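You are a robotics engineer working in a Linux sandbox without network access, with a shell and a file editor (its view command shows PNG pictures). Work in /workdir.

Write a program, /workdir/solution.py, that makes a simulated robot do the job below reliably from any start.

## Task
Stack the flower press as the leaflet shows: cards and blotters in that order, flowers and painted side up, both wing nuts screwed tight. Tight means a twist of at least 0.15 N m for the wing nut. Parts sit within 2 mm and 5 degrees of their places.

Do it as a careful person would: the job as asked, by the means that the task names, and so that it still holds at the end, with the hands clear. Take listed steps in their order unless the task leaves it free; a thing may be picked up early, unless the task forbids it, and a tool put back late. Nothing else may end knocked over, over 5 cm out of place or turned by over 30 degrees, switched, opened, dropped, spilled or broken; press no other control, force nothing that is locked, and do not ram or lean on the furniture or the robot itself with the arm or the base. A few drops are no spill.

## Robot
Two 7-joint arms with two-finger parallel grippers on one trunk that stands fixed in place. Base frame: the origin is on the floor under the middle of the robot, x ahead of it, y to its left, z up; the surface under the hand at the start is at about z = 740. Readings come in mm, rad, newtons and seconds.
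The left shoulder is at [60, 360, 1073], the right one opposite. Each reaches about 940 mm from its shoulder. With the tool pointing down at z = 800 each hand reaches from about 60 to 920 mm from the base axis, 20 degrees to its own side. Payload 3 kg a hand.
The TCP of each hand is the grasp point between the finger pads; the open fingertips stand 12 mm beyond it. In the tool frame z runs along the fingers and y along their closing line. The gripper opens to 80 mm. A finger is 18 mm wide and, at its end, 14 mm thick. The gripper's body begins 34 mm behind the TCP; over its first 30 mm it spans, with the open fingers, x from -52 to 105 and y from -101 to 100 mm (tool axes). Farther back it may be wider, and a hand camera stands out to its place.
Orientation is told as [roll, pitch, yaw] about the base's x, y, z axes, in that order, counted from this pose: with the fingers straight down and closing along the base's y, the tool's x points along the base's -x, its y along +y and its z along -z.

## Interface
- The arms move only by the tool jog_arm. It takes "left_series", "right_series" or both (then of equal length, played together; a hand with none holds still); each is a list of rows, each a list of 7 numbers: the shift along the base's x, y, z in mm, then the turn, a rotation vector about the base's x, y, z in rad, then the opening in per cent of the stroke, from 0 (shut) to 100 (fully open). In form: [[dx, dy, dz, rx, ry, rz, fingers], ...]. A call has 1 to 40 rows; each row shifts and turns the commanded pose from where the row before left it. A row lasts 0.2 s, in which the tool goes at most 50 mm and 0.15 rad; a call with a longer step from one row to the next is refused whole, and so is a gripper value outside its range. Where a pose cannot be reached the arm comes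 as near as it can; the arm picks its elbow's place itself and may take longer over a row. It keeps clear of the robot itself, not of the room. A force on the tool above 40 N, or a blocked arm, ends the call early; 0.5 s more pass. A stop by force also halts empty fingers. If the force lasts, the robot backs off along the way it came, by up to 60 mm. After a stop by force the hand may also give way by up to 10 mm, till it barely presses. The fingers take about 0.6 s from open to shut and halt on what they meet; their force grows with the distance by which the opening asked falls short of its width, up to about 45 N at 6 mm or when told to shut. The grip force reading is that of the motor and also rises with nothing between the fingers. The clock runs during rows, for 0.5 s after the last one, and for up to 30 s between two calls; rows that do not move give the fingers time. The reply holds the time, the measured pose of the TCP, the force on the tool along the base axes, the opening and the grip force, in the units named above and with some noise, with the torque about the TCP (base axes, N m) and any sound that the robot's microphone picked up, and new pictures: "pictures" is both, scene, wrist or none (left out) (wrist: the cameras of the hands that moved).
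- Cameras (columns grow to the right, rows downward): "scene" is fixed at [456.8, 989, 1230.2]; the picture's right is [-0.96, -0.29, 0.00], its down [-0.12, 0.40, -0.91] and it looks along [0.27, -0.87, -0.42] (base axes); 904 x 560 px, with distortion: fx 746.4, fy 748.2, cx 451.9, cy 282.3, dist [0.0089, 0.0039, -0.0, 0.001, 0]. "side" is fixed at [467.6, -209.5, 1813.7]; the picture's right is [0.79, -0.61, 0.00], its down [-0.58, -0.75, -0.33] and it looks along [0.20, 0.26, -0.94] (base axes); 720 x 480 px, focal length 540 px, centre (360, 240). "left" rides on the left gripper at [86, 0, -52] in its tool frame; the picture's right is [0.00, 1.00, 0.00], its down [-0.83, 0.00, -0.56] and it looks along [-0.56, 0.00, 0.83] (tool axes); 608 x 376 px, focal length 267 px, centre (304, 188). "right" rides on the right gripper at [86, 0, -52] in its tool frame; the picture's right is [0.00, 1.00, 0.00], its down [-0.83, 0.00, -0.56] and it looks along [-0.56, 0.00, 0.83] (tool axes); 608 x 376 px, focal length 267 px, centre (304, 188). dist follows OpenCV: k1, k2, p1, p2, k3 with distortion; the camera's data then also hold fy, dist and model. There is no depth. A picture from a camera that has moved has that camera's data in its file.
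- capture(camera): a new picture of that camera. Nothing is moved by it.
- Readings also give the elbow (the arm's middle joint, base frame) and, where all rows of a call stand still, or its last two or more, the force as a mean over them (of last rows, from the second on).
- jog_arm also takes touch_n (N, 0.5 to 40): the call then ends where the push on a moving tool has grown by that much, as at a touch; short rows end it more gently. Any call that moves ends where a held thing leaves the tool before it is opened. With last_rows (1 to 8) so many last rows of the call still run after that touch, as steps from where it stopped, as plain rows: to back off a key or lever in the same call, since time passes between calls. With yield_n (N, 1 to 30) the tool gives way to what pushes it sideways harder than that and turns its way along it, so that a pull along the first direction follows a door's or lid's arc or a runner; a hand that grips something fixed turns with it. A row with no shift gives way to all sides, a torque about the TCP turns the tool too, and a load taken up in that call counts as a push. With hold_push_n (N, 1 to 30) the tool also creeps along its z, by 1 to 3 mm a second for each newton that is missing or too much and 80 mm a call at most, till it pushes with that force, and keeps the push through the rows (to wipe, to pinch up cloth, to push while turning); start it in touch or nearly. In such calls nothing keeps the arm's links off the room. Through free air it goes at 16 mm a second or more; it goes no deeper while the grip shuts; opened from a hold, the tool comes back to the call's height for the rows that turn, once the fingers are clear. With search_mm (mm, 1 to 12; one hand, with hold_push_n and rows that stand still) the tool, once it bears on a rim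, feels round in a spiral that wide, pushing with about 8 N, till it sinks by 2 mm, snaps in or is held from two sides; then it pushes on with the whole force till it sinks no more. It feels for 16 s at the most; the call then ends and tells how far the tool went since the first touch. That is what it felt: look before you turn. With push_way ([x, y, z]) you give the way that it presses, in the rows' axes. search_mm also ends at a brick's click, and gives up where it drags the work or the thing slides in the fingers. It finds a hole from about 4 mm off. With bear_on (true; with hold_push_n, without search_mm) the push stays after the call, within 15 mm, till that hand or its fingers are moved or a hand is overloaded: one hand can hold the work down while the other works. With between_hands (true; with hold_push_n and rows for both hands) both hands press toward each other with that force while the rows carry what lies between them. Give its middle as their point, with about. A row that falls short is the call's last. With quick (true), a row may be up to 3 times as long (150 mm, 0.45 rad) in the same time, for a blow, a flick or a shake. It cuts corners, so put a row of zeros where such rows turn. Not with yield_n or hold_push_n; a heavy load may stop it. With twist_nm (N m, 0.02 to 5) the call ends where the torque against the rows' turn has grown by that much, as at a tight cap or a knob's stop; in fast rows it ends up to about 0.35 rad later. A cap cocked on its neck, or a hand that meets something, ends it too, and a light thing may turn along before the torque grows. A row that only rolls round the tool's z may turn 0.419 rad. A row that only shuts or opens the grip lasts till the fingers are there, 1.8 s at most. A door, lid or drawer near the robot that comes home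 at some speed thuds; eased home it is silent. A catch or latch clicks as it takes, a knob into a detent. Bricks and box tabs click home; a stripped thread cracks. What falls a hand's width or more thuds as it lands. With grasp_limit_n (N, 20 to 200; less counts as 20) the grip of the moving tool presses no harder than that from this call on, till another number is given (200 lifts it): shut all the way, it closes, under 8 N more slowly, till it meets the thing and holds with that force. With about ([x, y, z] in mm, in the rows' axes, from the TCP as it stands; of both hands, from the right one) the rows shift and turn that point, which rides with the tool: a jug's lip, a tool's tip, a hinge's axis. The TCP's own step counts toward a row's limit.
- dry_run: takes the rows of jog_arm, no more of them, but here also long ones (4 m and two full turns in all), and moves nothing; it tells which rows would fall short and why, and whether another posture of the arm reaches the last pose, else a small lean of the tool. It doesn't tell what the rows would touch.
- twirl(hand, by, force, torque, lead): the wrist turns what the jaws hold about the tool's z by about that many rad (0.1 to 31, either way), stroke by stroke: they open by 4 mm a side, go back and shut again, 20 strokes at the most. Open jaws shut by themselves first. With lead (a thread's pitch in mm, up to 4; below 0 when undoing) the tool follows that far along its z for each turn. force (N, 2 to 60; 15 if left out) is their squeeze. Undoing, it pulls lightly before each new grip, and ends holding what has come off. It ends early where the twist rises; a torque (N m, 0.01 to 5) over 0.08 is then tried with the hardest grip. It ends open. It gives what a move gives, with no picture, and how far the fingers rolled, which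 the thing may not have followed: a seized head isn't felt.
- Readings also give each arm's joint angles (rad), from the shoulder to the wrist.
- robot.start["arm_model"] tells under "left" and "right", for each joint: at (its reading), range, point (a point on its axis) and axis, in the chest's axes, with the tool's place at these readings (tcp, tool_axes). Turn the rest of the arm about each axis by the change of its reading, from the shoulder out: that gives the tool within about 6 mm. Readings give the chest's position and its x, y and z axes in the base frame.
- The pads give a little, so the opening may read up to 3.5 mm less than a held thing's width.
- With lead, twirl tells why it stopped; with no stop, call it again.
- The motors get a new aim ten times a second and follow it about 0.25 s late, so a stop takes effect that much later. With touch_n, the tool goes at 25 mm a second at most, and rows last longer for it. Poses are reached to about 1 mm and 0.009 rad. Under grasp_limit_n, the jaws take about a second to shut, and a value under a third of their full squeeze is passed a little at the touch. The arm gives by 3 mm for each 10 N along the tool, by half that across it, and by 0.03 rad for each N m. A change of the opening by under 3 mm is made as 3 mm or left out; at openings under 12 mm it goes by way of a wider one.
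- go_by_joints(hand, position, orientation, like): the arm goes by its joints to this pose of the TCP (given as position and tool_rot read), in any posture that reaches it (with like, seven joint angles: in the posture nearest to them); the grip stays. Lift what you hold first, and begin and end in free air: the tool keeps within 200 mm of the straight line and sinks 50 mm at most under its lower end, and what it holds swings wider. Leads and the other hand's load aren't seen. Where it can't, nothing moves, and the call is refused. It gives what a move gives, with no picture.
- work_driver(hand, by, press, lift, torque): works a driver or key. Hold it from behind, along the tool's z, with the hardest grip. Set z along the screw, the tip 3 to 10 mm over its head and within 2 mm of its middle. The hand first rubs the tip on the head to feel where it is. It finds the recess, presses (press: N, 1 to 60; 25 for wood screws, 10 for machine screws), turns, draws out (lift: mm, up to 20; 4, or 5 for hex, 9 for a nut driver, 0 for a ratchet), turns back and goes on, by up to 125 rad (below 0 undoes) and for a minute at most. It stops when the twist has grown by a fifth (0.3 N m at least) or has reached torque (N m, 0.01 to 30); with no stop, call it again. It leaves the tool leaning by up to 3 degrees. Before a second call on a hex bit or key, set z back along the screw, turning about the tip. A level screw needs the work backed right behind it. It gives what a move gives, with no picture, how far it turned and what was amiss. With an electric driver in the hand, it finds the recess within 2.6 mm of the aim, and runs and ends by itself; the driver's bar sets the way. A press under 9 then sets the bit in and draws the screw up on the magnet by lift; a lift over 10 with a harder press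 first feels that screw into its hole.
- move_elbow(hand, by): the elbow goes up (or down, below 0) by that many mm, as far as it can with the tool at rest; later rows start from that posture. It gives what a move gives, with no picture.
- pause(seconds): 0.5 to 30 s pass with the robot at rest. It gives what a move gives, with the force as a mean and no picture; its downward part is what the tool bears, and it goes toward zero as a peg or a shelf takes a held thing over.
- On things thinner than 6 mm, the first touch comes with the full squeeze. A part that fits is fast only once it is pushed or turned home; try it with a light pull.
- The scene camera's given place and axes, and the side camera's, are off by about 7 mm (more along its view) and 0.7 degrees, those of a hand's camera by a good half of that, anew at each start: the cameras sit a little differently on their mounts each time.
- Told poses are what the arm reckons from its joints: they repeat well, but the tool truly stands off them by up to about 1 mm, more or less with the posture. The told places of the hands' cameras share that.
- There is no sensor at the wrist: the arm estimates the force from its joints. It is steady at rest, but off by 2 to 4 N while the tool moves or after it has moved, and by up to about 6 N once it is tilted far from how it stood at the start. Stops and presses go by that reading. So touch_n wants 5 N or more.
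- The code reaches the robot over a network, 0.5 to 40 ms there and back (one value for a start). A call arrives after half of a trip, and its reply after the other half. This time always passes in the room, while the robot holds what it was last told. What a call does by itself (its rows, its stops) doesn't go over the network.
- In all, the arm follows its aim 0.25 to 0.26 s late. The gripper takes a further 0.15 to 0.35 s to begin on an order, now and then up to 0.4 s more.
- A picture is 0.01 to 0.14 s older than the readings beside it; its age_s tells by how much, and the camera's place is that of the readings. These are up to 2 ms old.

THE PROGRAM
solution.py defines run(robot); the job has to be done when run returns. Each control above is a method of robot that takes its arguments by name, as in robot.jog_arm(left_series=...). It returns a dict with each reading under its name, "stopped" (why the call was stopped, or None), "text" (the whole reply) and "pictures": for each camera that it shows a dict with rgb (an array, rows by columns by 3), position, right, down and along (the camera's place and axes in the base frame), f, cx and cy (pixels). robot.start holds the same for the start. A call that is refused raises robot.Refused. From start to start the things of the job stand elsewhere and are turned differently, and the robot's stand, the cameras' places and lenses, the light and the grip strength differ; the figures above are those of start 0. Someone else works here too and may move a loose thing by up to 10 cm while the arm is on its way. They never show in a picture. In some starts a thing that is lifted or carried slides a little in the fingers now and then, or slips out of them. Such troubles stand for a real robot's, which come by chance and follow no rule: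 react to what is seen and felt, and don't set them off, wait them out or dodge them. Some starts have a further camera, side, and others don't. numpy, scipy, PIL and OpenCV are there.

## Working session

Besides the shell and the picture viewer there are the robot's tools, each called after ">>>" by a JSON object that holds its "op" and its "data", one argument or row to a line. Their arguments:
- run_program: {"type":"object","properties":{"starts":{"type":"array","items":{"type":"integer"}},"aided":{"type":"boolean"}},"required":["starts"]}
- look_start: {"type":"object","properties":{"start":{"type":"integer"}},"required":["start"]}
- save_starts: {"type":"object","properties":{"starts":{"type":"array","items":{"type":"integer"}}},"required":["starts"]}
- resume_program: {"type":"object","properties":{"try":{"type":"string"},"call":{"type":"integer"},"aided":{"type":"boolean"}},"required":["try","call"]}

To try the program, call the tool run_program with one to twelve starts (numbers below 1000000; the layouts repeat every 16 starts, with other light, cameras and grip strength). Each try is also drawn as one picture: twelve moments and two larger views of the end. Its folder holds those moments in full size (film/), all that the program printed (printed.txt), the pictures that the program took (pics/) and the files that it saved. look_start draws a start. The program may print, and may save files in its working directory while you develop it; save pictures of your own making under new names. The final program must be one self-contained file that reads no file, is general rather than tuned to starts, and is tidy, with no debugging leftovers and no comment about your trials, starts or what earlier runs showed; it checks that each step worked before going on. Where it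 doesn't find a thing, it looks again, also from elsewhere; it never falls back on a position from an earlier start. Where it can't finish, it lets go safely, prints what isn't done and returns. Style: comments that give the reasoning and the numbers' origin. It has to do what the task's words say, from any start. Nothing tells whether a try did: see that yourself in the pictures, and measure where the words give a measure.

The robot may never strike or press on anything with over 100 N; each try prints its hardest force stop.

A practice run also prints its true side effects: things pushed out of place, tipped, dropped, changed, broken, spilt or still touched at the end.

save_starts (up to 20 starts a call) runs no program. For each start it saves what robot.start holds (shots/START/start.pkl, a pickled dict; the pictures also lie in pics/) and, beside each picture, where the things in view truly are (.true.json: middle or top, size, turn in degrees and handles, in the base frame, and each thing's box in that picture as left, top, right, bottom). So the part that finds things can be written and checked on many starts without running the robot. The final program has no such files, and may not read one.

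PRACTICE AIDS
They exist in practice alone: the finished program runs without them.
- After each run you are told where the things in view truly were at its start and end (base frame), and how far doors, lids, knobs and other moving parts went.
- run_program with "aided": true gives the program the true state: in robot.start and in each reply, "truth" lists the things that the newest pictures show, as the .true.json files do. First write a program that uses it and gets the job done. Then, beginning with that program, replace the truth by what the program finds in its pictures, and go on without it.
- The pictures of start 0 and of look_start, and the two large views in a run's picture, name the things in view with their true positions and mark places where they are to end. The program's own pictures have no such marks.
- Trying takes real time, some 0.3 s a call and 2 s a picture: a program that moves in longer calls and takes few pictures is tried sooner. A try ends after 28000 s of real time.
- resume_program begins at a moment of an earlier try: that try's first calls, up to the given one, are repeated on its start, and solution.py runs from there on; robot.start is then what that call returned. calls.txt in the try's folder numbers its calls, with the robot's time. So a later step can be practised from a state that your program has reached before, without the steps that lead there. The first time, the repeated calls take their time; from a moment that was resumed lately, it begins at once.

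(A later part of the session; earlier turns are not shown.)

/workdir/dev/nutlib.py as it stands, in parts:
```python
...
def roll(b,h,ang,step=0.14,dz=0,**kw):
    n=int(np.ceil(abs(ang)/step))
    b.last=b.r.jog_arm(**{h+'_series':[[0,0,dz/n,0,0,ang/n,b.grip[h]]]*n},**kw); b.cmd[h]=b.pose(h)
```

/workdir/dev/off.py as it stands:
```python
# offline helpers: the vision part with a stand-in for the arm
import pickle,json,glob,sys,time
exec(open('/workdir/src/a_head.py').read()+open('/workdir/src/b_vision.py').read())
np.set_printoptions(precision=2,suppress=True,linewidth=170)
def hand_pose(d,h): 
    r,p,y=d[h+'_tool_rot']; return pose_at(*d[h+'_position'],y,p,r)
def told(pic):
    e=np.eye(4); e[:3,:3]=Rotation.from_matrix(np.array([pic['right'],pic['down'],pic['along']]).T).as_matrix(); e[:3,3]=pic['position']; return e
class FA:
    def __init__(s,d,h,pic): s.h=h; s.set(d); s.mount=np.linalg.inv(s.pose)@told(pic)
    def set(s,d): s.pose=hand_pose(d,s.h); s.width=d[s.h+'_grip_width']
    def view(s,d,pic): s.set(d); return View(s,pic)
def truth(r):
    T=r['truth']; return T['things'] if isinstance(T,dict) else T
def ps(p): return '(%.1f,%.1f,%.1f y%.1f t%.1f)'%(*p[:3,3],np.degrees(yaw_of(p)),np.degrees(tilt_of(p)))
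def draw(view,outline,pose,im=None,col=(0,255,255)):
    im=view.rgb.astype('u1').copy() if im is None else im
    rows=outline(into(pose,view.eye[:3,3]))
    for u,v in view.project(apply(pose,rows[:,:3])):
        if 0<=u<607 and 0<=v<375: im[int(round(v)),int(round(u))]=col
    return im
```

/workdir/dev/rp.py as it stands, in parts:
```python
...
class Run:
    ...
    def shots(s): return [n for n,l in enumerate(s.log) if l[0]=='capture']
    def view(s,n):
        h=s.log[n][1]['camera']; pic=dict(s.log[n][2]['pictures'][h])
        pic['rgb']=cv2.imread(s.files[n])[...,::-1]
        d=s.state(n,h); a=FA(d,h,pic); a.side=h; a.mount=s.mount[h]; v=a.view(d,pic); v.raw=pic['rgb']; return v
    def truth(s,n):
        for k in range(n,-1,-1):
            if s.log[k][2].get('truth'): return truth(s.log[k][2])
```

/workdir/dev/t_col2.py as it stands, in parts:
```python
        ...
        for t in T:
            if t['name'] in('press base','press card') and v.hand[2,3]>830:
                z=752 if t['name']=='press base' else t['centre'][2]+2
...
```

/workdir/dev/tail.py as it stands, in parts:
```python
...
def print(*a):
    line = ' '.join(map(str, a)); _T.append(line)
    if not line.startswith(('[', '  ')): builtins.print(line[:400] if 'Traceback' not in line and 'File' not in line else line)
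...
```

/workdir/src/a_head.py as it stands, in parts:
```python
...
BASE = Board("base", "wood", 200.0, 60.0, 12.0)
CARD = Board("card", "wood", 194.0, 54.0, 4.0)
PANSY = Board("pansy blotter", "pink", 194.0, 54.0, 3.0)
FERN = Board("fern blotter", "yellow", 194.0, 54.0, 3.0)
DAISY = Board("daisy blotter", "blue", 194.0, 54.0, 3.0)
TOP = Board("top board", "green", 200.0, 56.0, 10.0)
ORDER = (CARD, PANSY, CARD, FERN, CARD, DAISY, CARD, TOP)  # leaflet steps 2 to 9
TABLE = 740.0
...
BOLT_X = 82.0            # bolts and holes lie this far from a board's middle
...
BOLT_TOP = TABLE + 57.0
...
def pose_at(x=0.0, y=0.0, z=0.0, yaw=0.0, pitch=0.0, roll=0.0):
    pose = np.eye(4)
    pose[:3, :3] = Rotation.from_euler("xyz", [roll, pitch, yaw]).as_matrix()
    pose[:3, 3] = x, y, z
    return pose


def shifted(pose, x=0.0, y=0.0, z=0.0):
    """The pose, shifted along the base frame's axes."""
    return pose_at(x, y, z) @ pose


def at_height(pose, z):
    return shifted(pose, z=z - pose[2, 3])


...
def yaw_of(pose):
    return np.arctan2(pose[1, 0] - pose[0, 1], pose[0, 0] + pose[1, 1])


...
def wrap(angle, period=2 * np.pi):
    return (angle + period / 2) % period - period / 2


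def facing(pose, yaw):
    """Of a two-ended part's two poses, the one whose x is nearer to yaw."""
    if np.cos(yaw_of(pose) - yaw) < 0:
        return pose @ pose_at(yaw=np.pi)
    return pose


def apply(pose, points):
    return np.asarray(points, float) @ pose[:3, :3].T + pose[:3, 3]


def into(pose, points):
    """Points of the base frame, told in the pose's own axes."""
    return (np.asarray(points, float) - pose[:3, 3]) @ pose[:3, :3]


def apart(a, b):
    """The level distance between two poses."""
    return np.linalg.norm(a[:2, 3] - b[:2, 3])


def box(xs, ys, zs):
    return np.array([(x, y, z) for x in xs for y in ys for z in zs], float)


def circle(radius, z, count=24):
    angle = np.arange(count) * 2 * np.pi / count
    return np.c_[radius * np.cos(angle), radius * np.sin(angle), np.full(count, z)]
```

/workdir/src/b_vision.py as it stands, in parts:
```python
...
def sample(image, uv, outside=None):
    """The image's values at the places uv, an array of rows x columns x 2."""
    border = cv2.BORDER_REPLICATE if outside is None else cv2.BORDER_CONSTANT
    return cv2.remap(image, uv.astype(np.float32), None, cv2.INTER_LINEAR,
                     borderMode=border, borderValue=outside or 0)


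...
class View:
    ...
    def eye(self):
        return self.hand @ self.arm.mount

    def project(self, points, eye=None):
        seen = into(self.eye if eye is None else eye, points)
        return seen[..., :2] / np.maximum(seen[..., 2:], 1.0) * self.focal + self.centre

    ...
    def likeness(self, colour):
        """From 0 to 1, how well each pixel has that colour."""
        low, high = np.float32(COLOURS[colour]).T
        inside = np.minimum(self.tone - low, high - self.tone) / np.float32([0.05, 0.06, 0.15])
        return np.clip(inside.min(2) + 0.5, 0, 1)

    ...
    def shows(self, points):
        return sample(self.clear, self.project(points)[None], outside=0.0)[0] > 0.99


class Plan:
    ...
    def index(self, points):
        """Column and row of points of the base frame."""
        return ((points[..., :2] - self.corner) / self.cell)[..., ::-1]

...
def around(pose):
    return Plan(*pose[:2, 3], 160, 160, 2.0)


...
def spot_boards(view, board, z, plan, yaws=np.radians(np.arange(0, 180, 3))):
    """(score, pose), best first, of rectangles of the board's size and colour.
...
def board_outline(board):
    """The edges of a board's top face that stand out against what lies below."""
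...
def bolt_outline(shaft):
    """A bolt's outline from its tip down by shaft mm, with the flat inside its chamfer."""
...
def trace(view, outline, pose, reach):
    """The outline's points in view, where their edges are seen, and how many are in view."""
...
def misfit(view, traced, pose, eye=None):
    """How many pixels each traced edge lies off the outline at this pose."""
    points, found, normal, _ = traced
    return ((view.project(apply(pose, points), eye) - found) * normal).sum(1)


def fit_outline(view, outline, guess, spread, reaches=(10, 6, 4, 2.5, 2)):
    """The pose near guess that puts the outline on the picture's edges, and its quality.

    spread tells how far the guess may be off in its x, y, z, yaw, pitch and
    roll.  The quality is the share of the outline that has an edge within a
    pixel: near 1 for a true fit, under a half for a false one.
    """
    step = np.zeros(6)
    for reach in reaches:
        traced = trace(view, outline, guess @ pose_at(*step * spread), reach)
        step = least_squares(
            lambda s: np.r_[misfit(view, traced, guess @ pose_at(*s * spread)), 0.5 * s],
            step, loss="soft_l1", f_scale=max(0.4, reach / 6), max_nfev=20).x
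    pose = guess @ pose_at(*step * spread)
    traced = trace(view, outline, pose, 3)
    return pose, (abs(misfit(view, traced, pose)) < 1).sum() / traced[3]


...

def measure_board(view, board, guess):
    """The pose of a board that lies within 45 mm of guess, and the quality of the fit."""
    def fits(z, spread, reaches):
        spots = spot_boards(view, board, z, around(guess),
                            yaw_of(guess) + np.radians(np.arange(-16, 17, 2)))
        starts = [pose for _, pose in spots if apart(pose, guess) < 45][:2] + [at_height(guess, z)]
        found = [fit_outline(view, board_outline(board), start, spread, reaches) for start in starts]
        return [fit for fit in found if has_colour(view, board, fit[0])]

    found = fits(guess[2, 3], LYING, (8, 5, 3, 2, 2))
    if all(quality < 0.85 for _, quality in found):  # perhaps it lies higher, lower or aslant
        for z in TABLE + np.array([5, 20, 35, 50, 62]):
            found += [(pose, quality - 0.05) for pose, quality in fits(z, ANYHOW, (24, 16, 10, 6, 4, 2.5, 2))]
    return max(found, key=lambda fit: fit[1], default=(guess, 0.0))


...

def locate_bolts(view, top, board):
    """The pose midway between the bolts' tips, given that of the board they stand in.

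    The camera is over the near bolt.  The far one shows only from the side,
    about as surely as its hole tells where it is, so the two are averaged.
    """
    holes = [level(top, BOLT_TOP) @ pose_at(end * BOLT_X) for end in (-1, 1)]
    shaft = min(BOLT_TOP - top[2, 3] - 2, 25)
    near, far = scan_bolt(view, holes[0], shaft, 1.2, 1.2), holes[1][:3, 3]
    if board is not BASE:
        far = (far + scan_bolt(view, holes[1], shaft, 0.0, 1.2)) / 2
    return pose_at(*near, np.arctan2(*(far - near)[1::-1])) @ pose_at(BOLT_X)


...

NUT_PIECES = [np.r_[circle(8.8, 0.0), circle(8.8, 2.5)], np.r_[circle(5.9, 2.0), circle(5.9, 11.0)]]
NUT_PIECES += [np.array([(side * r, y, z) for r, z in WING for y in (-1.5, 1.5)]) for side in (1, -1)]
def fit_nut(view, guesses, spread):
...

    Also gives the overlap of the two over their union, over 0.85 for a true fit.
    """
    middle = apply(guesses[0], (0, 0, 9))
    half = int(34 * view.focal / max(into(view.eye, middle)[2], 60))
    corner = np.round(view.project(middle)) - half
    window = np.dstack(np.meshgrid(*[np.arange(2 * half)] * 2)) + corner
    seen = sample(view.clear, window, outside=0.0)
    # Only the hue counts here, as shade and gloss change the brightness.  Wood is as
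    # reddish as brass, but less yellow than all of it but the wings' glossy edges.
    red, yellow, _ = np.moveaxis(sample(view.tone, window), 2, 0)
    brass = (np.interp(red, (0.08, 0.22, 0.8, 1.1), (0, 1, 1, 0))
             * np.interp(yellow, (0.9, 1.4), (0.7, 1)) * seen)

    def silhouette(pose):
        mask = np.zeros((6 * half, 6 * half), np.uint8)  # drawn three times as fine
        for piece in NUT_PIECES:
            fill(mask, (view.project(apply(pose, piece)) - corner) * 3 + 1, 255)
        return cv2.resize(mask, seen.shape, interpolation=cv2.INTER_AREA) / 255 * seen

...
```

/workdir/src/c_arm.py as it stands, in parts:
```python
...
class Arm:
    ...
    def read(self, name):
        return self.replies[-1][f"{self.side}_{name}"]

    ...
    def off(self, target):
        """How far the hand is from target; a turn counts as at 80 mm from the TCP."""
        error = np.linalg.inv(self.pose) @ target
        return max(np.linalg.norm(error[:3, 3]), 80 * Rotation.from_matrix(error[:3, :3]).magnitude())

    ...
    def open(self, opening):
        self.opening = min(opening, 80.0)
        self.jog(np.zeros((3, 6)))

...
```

View /workdir/pics/m1.png

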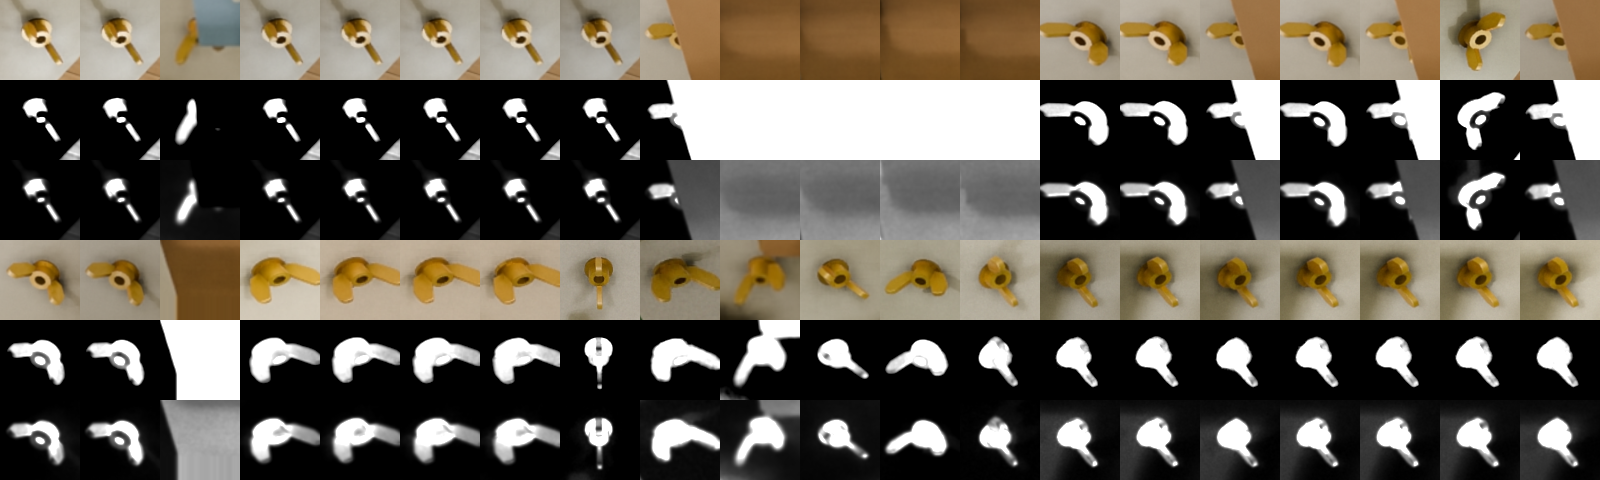

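```bash
cd /workdir && python3 - <<'EOF'
s=open('src/b_vision.py').read()

old=s[s.index("def fit_outline"):s.index("def measure_board")]
new='''def quality_of(view, outline, pose):
    """The share of the outline that has an edge within a pixel or so.

    It is over 0.8 for a true pose and mostly under 0.5 for a false one.
    """
    traced = trace(view, outline, pose, 1.5)
    return (abs(misfit(view, traced, pose)) < 1.1).sum() / traced[3]


def fit_outline(view, outline, guess, spread, reaches=(10, 6, 4, 2.5, 2)):
    """The pose near guess that puts the outline on the picture's edges, and its quality.

    spread tells how far the guess may be off in its x, y, z, yaw, pitch and roll.
    """
    step = np.zeros(6)
    for reach in reaches:
        traced = trace(view, outline, guess @ pose_at(*step * spread), reach)
        step = least_squares(
            lambda s: np.r_[misfit(view, traced, guess @ pose_at(*s * spread)), 0.5 * s],
            step, loss="soft_l1", f_scale=max(0.4, reach / 6), max_nfev=20).x
    pose = guess @ pose_at(*step * spread)
    return pose, quality_of(view, outline, pose)


def scan(view, parts, guess, reach_x, reach_y, reach_yaw=0.0):
    """Try all level poses within reach of guess; gives the one with the sharpest outline.

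    parts are (outline, its place on the thing).  Unlike a fit, this isn't
    led astray by a stronger edge close beside the true one.
    """
    rows = np.concatenate([outline(into(guess, view.eye[:3, 3]) - place) + np.r_[place, 0, 0, 0]
                           for outline, place in parts])
    moves = box(*(np.linspace(-reach, reach, 2 * round(reach / step) + 1)
                  for reach, step in ((reach_x, 0.15), (reach_y, 0.15), (reach_yaw, 0.002))))
    # The turns are small enough to be taken as shifts.
    points = rows[:, :3] + moves[:, None] * (1, 1, 0) + moves[:, None, 2:] * np.cross((0, 0, 1), rows[:, :3])
    uv = view.project(apply(guess, points))
    along = view.project(apply(guess, points + 0.1 * rows[:, 3:])) - uv
    normal = along[..., ::-1] * (1, -1) / (np.linalg.norm(along, axis=2, keepdims=True) + 1e-9)
    slope = np.linalg.norm(sample(view.rgb, uv + normal) - sample(view.rgb, uv - normal), axis=2)
    x, y, yaw = moves[(np.sqrt(slope) * view.shows(apply(guess, rows[:, :3]))).sum(1).argmax()]
    return guess @ pose_at(x, y, yaw=yaw)


def scan_bolt(view, guess, shaft, reach_x, reach_y):
    return scan(view, [(bolt_outline(shaft), np.zeros(3))], guess, reach_x, reach_y)[:3, 3]


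def redness(view, pose):
    """How red a wooden rectangle is for its yellowness: 0.08 for the base, 0.15 for a card."""
    points = apply(pose, box(np.linspace(-65, 65, 14), np.linspace(-18, 18, 7), (0,)))
    red, yellow, _ = np.median(sample(view.tone, view.project(points)[None])[0], axis=0)
    return red - yellow / 4


def has_colour(view, board, pose):
    """Whether the board's border, which is free of flowers, has its colour at this pose."""
    border = apply(pose, box(np.linspace(-90, 90, 19), (4 - board.width / 2, board.width / 2 - 4), (0,)))
    border = border[view.shows(border)]
    if board.colour == "wood" and (redness(view, pose) > 0.115) != (board is CARD):
        return False
    return len(border) > 10 and sample(view.likeness(board.colour), view.project(border)[None]).mean() > 0.3


def starts_near(view, board, guess):
    """Rough poses from which to measure a board that is within 45 mm of guess."""
    spots = spot_boards(view, board, guess[2, 3], around(guess),
                        yaw_of(guess) + np.radians(np.arange(-16, 17, 2)))
    return [pose for _, pose in spots if apart(pose, guess) < 45][:2] + [guess]


'''
s=s.replace(old,new)
old=s[s.index("        spots = spot_boards(view, board, z, around(guess),\n"):s.index("        return [fit for fit in found if has_colour")]
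s=s.replace(old,'''        found = [fit_outline(view, board_outline(board), start, spread, reaches)
                 for start in starts_near(view, board, at_height(guess, z))]
''')
old=s[s.index("def locate_bolts"):s.index("NUT_PIECES = ")]
new='''def measure_stack(view, board, guess):
    """The pose midway between the bolts' tips, or None if the press isn't near guess.

    guess is the pose of the board that should lie on top; the camera is over
    the bolt at its -x end.
    """
    top, rise = board_outline(board), BOLT_TOP - guess[2, 3]
    shaft = min(rise - 2, 25)
    parts = [(top, np.zeros(3))]
    if rise > 40:  # the base's rim shows round the first card, and more plainly
        parts.append((board_outline(BASE), np.array([0, 0, TABLE + BASE.thick - guess[2, 3]])))
    bolt = (bolt_outline(shaft), np.array([-BOLT_X, 0, rise]))
    poses = [scan(view, parts + [bolt], scan(view, parts, start, 0, 4, 0.03), 8, 0)
             for start in starts_near(view, board, guess)]
    pose = max(poses, key=lambda pose: quality_of(view, top, pose))
    pose = scan(view, parts, pose, 0, 0.6, 0.006)
    holes = [at_height(pose, BOLT_TOP) @ pose_at(end * BOLT_X) for end in (-1, 1)]
    near, far = scan_bolt(view, holes[0], shaft, 1.2, 1.2), holes[1][:3, 3]
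    # A card on its rest looks just like one on the press, but for the bolt's grey tip.
    tip = sample(view.likeness(board.colour), view.project(near + circle(1.5, 0.0))[None]).mean()
    global DBG; DBG = (quality_of(view, top, pose), tip, has_colour(view, board, pose), into(pose, near))
    if quality_of(view, top, pose) < 0.6 or tip > 0.5 or not has_colour(view, board, pose):
        return None
    if board is not BASE:  # seen from the side, the far bolt tells about as much as its hole
        far = (far + scan_bolt(view, holes[1], shaft, 0.0, 1.2)) / 2
    return pose_at(*near, np.arctan2(*(far - near)[1::-1])) @ pose_at(BOLT_X)


'''
s=s.replace(old,new)
old=s[s.index("    # Only the hue counts here"):s.index("    def silhouette")]
new='''    # Brass is redder than all but wood, and mostly yellower than that; where it
    # shines it is pale, but brighter than the table.
    red, yellow, bright = np.moveaxis(sample(view.tone, window), 2, 0)
    shine = np.interp(bright - max(np.percentile(bright, 75), -0.1), (0.08, 0.18), (0, 1))
    brass = (np.maximum(np.interp(red, (0.08, 0.22, 0.8, 1.1), (0, 1, 1, 0)), shine)
             * np.interp(yellow, (0.9, 1.4), (0.8, 1)) * seen)

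'''
s=s.replace(old,new)
open('src/b_vision.py','w').write(s)
EOF
cd dev; cat > t_stack.py <<'EOF'
from rp import *
import off
NB={'press base':BASE,'press card':CARD,'pansy blotter':PANSY,'fern blotter':FERN,'daisy blotter':DAISY,'top board':TOP}
rng=np.random.default_rng(0)
for run in sys.argv[1:]:
    R=Run(run); print(run)
    for n in R.shots():
        v=R.view(n); T=R.truth(n); b=[t for t in T if t['name']=='press base']
        if not b or abs(v.hand[2,3]-835)>3 or v.opening<60: continue
        b=b[0]; P=facing(pose_at(*b['centre'][:2],797,np.radians(b['yaw'])),yaw_of(v.hand))
        e=into(P,v.eye[:3,3])
        if abs(e[0]+97)>9 or abs(e[1])>9 or abs(wrap(yaw_of(P)-yaw_of(v.hand)))>.1: continue
        on=[t for t in T if t['name'] in NB and t is not b and np.hypot(*np.subtract(t['centre'][:2],b['centre'][:2]))<4]
        top=max(on,key=lambda t:t['centre'][2]) if on else b; B=NB[top['name']]
        z=752 if B is BASE else min([756,758.8,762.8,765.6,769.6,772.4,776.4,786.4,760],key=lambda z:abs(z-top['centre'][2]-B.thick/2)+(.5*(z==760)))
        g=at_height(P,z)@pose_at(*rng.uniform(-5,5,2),0,rng.uniform(-.05,.05)); t0=time.time()
        r=measure_stack(v,B,g); d=off.DBG; dt=time.time()-t0
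        s='%3d %-5s %-5s z%.0f q%.2f tip%.1f %d off%s '%(n,v.arm.side,B.name[:5],z,d[0],d[1],d[2],(d[3][:2]+(82,0)).round(1))+('NONE' if r is None else 'err%s %.1f'%(into(P,r[:3,3])[:2].round(1),np.degrees(wrap(yaw_of(r)-yaw_of(P)))))
        neg=[]
        for B2,dz in ((B,4),(B,-4),(CARD,4) if B is BASE else (BASE,752-z)):
            r2=measure_stack(v,B2,shifted(g,z=dz)); neg.append('%.2f%s'%(off.DBG[0],'' if r2 is None else '!'))
        print(s,'| neg',*neg)
EOF
python3 t_stack.py 015_start0 015_start3 015_start5 > /tmp/a.txt & python3 t_stack.py 015_start4 015_start7 015_start12 > /tmp/b.txt; wait; cat /tmp/a.txt /tmp/b.txt
```

```text
015_start0
 33 left  base  z752 q0.96 tip0.0 1 off[0.  0.1] err[ 0.6 -0.5] -0.5 | neg 0.43 0.58 0.26
 35 left  base  z752 q0.96 tip0.0 1 off[ 0. -0.] err[ 0.6 -0.7] -0.5 | neg 0.50 0.69! 0.29
 39 left  base  z752 q1.00 tip0.0 1 off[0. 0.] err[ 0.8 -0.7] -0.6 | neg 0.46 0.51 0.28
 58 left  card  z756 q0.85 tip0.0 1 off[-0.4 -0.4] err[ 0.8 -0.7] -0.6 | neg 0.72! 0.71! 0.89
 61 right card  z756 q0.88 tip0.0 1 off[ 0.3 -0.4] err[-0.4  0.2] -0.4 | neg 0.80! 0.65! 0.73
 80 right pansy z759 q0.97 tip0.0 1 off[-0.   0.6] err[-0.3  0.2] -0.4 | neg 0.83! 0.66! 0.54
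 83 left  pansy z759 q1.00 tip0.0 1 off[ 0.1 -0.2] err[ 0.6 -0.5] -0.3 | neg 0.80! 0.46 0.51
102 left  card  z763 q0.96 tip0.0 1 off[-0.  -0.5] err[ 0.7 -0.3] -0.4 | neg 0.72! 0.47 0.83
105 right card  z763 q0.94 tip0.0 1 off[-0.  -0.3] err[-0.2 -0.1] -0.6 | neg 0.50 0.56 0.93
124 right fern  z766 q0.97 tip0.0 1 off[ 0.8 -0.3] err[-0.3  0.2] -0.3 | neg 0.55 0.58 0.89
127 left  fern  z766 q0.98 tip0.0 1 off[-0.7  0.5] err[ 0.5 -0.5] -0.4 | neg 0.50 0.54 0.89
147 left  card  z770 q1.00 tip0.0 1 off[ 0.9 -0. ] err[ 0.8 -0. ] -0.1 | neg 0.41 0.48 0.58
150 right card  z770 q0.97 tip0.0 1 off[-1.   0.9] err[-0.5 -0.2] -0.4 | neg 0.72! 0.39 0.57
154 right card  z770 q0.92 tip0.0 1 off[-0.6  0.9] err[-0.3 -0.1] -0.4 | neg 0.39 0.62! 0.60
156 right card  z770 q0.95 tip0.0 1 off[-0.8  0.9] err[-0.3 -0.1] -0.6 | neg 0.44 0.54 0.64
175 right daisy z772 q0.90 tip0.0 1 off[-0.5 -0.4] err[-0.2 -0.3] -0.6 | neg 0.53 0.43 0.55
178 left  daisy z772 q0.97 tip0.0 1 off[ 1.  -0.6] err[ 0.5 -0.6] -0.4 | neg 0.51 0.45 0.44
204 left  card  z776 q0.95 tip0.0 1 off[0.1 0.6] err[ 0.3 -0.5] -0.3 | neg 0.59 0.55 0.58
207 right card  z776 q0.96 tip0.0 1 off[-0.2 -0.3] err[-0.1 -0.1] -0.4 | neg 0.65! 0.56 0.57
227 right top b z786 q0.91 tip0.0 1 off[-0.3  0.8] err[-0.4 -0.2] -0.5 | neg 0.45 0.39 0.18
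230 left  top b z786 q0.93 tip0.0 1 off[-1.2 -0.8] err[-0.3 -0.4] -0.1 | neg 0.52 0.41 0.46
361 left  top b z786 q0.89 tip0.0 1 off[-0.6  0.6] err[ 1.3 -0.9] -0.1 | neg 0.66! 0.41 0.22
363 left  top b z786 q0.78 tip0.0 1 off[-0.8  0.6] err[ 0.9 -1. ] -0.0 | neg 0.64! 0.41 0.53
475 left  top b z786 q0.80 tip0.0 1 off[-0.6  0.7] err[ 0. -1.] -0.1 | neg 0.45 0.44 0.23
479 left  top b z786 q0.82 tip0.0 1 off[-0.7  0.8] err[-0.2 -1.1] 0.1 | neg 0.58 0.55 0.46
481 left  top b z786 q0.80 tip0.0 1 off[-0.6  0.8] err[ 0.2 -1.4] -0.1 | neg 0.47 0.56 0.22
487 left  top b z786 q0.77 tip0.0 1 off[0.5 1.1] err[ 0.6 -1.1] -0.0 | neg 0.43 0.47 0.23
489 left  top b z786 q0.84 tip0.0 1 off[-0.3  0.8] err[-0.3 -1.2] -0.0 | neg 0.43 0.46 0.23
491 left  top b z786 q0.78 tip0.0 1 off[0.1 0.6] err[-0.2 -1.3] 0.1 | neg 0.46 0.47 0.49
015_start3
 35 left  base  z752 q1.00 tip0.0 1 off[ 0.  -0.1] err[-0.1  0. ] -0.5 | neg 0.39 0.39 0.21
 39 left  base  z752 q0.99 tip0.0 1 off[-0.  -0.1] err[-0.   0.1] -0.5 | neg 0.42 0.31 0.21
 50 left  base  z752 q0.97 tip0.0 1 off[0.1 0. ] err[ 0.8 -0.1] -0.6 | neg 0.40 0.42 0.28
 54 left  base  z752 q0.99 tip0.0 1 off[-0.  -0.1] err[0.9 0.2] -0.5 | neg 0.39 0.38 0.25
 73 left  card  z756 q0.90 tip0.0 1 off[-0.1  0.4] err[0.7 0.1] -0.3 | neg 0.79! 0.55 0.96
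 76 right card  z756 q0.84 tip0.0 1 off[-0.6  0.6] err[0.7 0.7] -0.3 | neg 0.76! 0.51 0.90
 80 right card  z756 q0.79 tip0.0 1 off[0.2 0.4] err[0.7 0.7] -0.3 | neg 0.77! 0.55 0.81
 93 right card  z756 q0.85 tip0.0 1 off[-0.6  0.6] err[0.8 0.7] -0.4 | neg 0.72! 0.38 0.86
 97 right card  z756 q0.82 tip0.0 1 off[-0.4  0.6] err[0.7 0.9] -0.3 | neg 0.72! 0.40 0.83
015_start5
 31 left  base  z752 q0.97 tip0.0 1 off[0.  0.1] err[-0.5  0.3] 0.2 | neg 0.53 0.83! 0.25
 33 left  base  z752 q1.00 tip0.0 1 off[ 0.1 -0.1] err[-0.8  0.3] 0.3 | neg 0.40 0.82! 0.51
 37 left  base  z752 q0.99 tip0.0 1 off[ 0.  -0.2] err[-0.7  0.4] 0.1 | neg 0.61! 0.86! 0.36
 95 left  base  z752 q0.97 tip0.0 1 off[ 0.  -0.2] err[-0.7  0.3] 0.2 | neg 0.51 0.82! 0.25
153 left  base  z752 q0.96 tip0.0 1 off[ 0.  -0.1] err[-0.7 -0.4] 0.2 | neg 0.54 0.86! 0.50
211 left  base  z752 q0.97 tip0.0 1 off[ 0.2 -0.1] err[-0.3 -0.6] 0.2 | neg 0.50 0.82! 0.47
269 left  base  z752 q0.97 tip0.0 1 off[ 0.  -0.2] err[-0.4 -0.7] 0.2 | neg 0.49 0.82! 0.42
327 left  base  z752 q0.97 tip0.0 1 off[-0.  -0.2] err[-0.7 -0.6] 0.2 | neg 0.51 0.81! 0.34
383 left  base  z752 q0.99 tip0.0 1 off[-0.2  0. ] err[-0.5 -0.3] 0.3 | neg 0.43 0.86! 0.25
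015_start4
 33 left  base  z752 q0.99 tip0.0 1 off[0.  0.3] err[-0.5 -0. ] 0.6 | neg 0.61! 0.67! 0.33
 37 left  base  z752 q0.97 tip0.0 1 off[-0.  0.] err[-0.3 -0.1] 0.6 | neg 0.43 0.68! 0.32
 48 left  base  z752 q0.97 tip0.0 1 off[-0.2  0.3] err[-0.1 -0. ] -0.1 | neg 0.47 0.67! 0.31
 52 left  base  z752 q0.97 tip0.0 1 off[ 0. -0.] err[-0.1 -0.1] -0.0 | neg 0.43 0.58 0.39
 71 left  card  z756 q0.80 tip0.0 1 off[-0.5 -0.6] err[-0.2 -0.2] -0.1 | neg 0.85! 0.62! 0.93
 74 left  card  z756 q0.83 tip0.0 1 off[-0.3 -0.6] err[-0.1 -0.1] -0.1 | neg 0.77! 0.62! 0.76
 81 left  card  z756 q0.87 tip0.0 1 off[-0.4 -0.5] err[-0.  -0.4] -0.0 | neg 0.78! 0.43 0.99
 84 right card  z756 q0.97 tip0.0 1 off[ 0.1 -0.6] err[-0.3  0.8] -0.2 | neg 0.75! 0.63! 0.79
104 right pansy z759 q0.96 tip0.0 1 off[ 0.3 -0.1] err[-0.3  0.9] -0.2 | neg 0.73! 0.54 0.47
107 left  pansy z759 q0.96 tip0.0 1 off[-0.   0.2] err[ 0.1 -0.1] 0.2 | neg 0.70! 0.38 0.61
126 left  card  z763 q0.88 tip0.0 1 off[-0.3 -0.3] err[0. 0.] 0.1 | neg 0.55 0.51 0.82
129 right card  z763 q1.00 tip0.0 1 off[1.2 0.4] err[-0.4  0.7] -0.2 | neg 0.50 0.50 0.75
151 right fern  z766 q0.99 tip0.0 1 off[0.1 0.8] err[-0.3  0.7] -0.3 | neg 0.66! 0.57 0.60
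154 left  fern  z766 q0.98 tip0.0 1 off[ 0.2 -0.4] err[ 0.1 -0.1] 0.2 | neg 0.69! 0.52 0.79
175 left  card  z770 q0.99 tip0.0 1 off[0.3 0.2] err[0.1 0.1] 0.2 | neg 0.61! 0.46 0.51
178 right card  z770 q0.95 tip0.0 1 off[0.1 0.7] err[-0.3  0.9] -0.2 | neg 0.61! 0.41 0.47
197 right daisy z772 q0.98 tip0.0 1 off[-0.  -0.4] err[-0.3  0.8] 0.0 | neg 0.49 0.54 0.46
200 left  daisy z772 q0.97 tip0.0 1 off[0.3 0.9] err[-0.1 -0.3] 0.1 | neg 0.46 0.51 0.25
229 left  card  z776 q0.95 tip0.0 1 off[0.3 0.6] err[-0.4  0.1] 0.2 | neg 0.51 0.34 0.57
232 right card  z776 q0.92 tip0.0 1 off[ 0.  -0.5] err[-0.2  0.8] -0.1 | neg 0.54 0.55 0.58
015_start7
 31 left  base  z752 q0.98 tip0.0 1 off[0.2 0. ] err[0.5 0.5] 0.3 | neg 0.48 0.51 0.37
 35 left  base  z752 q0.99 tip0.0 1 off[-1.1  0. ] err[-0.8  0.6] 0.2 | neg 0.42 0.35 0.25
 46 left  base  z752 q1.00 tip0.0 1 off[ 0.  -0.2] err[-0.   0.4] 0.3 | neg 0.58 0.49 0.31
 50 left  base  z752 q1.00 tip0.0 1 off[-0.2  0. ] err[-0.1  0.4] 0.2 | neg 0.38 0.39 0.28
 69 left  card  z756 q0.90 tip0.0 1 off[0.9 0.5] err[0. 0.] 0.0 | neg 0.65! 0.53 0.85
 72 left  card  z756 q0.91 tip0.0 1 off[0.9 0.4] err[-0.1 -0. ] 0.1 | neg 0.69! 0.44 0.82
 76 left  card  z756 q0.90 tip0.0 1 off[0.7 0.5] err[ 0.  -0.1] 0.0 | neg 0.76! 0.66 0.83
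 78 left  card  z756 q0.90 tip0.0 1 off[0.6 0.4] err[-0.  0.] 0.0 | neg 0.81! 0.55 0.87
 86 left  card  z756 q0.87 tip0.0 1 off[0.9 0.6] err[-0.2  0.1] 0.2 | neg 0.82! 0.51 0.87
105 left  card  z760 q0.93 tip0.0 1 off[-0.5  0.9] err[-1.   0.1] 0.2 | neg 0.73! 0.46 0.86
108 left  card  z760 q0.91 tip0.0 1 off[-0.5  0.7] err[-1.3 -0.1] 0.1 | neg 0.71! 0.65 0.86
117 left  card  z760 q0.95 tip0.0 1 off[1.1 1. ] err[-0.1 -0.2] 0.1 | neg 0.79! 0.43 0.83
124 left  card  z760 q0.93 tip0.0 1 off[-0.1  0.5] err[-1.  0.] 0.3 | neg 0.69! 0.47 0.82
132 left  card  z760 q0.95 tip0.0 1 off[1.  0.5] err[ 0.3 -0.7] -0.4 | neg 0.75! 0.40 0.84
143 left  base  z752 q0.97 tip0.0 1 off[0.  0.2] err[ 0.2 -0.2] -0.2 | neg 0.47 0.43 0.27
163 left  card  z760 q0.86 tip0.0 1 off[-0.9  0.7] err[-1.3  0.1] -0.2 | neg 0.77! 0.58 0.85
166 left  card  z760 q0.88 tip0.0 1 off[-0.7  0.8] err[-1.  -0.5] -0.4 | neg 0.87! 0.48 0.88
015_start12
 29 left  base  z752 q0.99 tip0.0 1 off[ 0.2 -0. ] err[-0.8  0.6] -0.4 | neg 0.46 0.61! 0.48
 33 left  base  z752 q0.97 tip0.0 1 off[-0.2  0.2] err[-0.6  0.6] -0.4 | neg 0.47 0.49 0.31
 45 left  base  z752 q1.00 tip0.0 1 off[-0.2 -0. ] err[-0.9  0.5] -0.4 | neg 0.33 0.49 0.23
 49 left  base  z752 q1.00 tip0.0 1 off[ 0. -0.] err[-0.7  0.8] -0.4 | neg 0.46 0.53 0.38
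 68 left  card  z756 q0.85 tip0.0 1 off[-0.3 -0.8] err[-0.8  1. ] -0.2 | neg 0.70! 0.58 0.99
 71 right card  z756 q0.79 tip0.0 1 off[ 0.  -0.7] err[0.  0.5] -0.5 | neg 0.77! 0.47 0.90
 87 right pansy z759 q0.97 tip0.0 1 off[-1.1 -0.1] err[-1.1  0.3] -0.5 | neg 0.71! 0.54 0.61
 90 left  pansy z759 q0.98 tip0.0 1 off[-0.3 -0. ] err[-0.7  0.9] -0.2 | neg 0.70! 0.50 0.71
109 left  card  z763 q0.96 tip0.0 1 off[ 0.4 -0.2] err[-0.6  0.7] -0.3 | neg 0.64! 0.46 0.94
112 right card  z763 q0.95 tip0.0 1 off[ 0.9 -0.1] err[-0.1  0.1] -0.7 | neg 0.50 0.43 0.85
129 right card  z763 q0.86 tip0.0 1 off[0.5 0.3] err[-0.3  0.4] -0.4 | neg 0.57 0.48 0.67
148 right fern  z766 q1.00 tip0.0 1 off[ 0.4 -0.3] err[-0.1  0.4] -0.2 | neg 0.59 0.46 0.76
151 left  fern  z766 q0.98 tip0.0 1 off[ 0.1 -0.1] err[-0.7  1.3] -0.1 | neg 0.60! 0.60 0.94
171 left  card  z770 q0.98 tip0.0 1 off[ 0.6 -0.9] err[-0.5  0.9] -0.1 | neg 0.48 0.58 0.49
174 right card  z770 q0.97 tip0.0 1 off[ 0.8 -0.9] err[-0.1  0.4] -0.3 | neg 0.57 0.47 0.56
195 right daisy z772 q0.88 tip0.0 1 off[ 0.3 -0.4] err[-0.1  0.5] -0.2 | neg 0.43 0.52 0.52
198 left  daisy z772 q1.00 tip0.0 1 off[-1.  -0.3] err[-1.8  1.1] 0.0 | neg 0.44 0.60 0.44
224 left  card  z776 q0.96 tip0.0 1 off[-0.2  0.6] err[-2.3  1.2] 0.0 | neg 0.50 0.46 0.61
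226 left  card  z776 q0.94 tip0.0 1 off[0.  0.7] err[-2.5  1.4] -0.1 | neg 0.39 0.40 0.60
253 left  top b z786 q0.93 tip0.0 1 off[-0.5 -0.7] err[-2.3  1.1] 0.0 | neg 0.49 0.40 0.18
255 left  top b z786 q0.92 tip0.0 1 off[-0.6 -0.6] err[-2.4  1.2] -0.1 | neg 0.50 0.37 0.49
272 left  top b z786 q0.98 tip0.0 1 off[-0.6 -0.6] err[-2.2  1.3] 0.0 | neg 0.46 0.58 0.19
300 left  top b z786 q0.92 tip0.0 1 off[-0.5 -0.8] err[-2.4  1.1] 0.1 | neg 0.51 0.36 0.38
311 left  top b z786 q0.96 tip0.0 1 off[-1.2 -0.4] err[-3.1  1.3] -0.0 | neg 0.50 0.38 0.43
322 left  top b z786 q0.98 tip0.0 1 off[-0.6 -0.6] err[-2.3  1.4] 0.1 | neg 0.48 0.33 0.08
333 left  top b z786 q0.86 tip0.0 1 off[-0.6 -0.6] err[-2.2  1.2] 0.1 | neg 0.46 0.41 0.46
344 left  top b z786 q0.91 tip0.0 1 off[-1.2 -0.4] err[-3.2  1.5] -0.1 | neg 0.47 0.38 0.43
348 left  top b z786 q0.94 tip0.0 1 off[-0.8 -0.6] err[-2.3  1.4] -0.1 | neg 0.41 0.61 0.37
350 left  top b z786 q0.97 tip0.0 1 off[-0.5 -0.7] err[-2.3  1.5] 0.0 | neg 0.41 0.38 0.49
```

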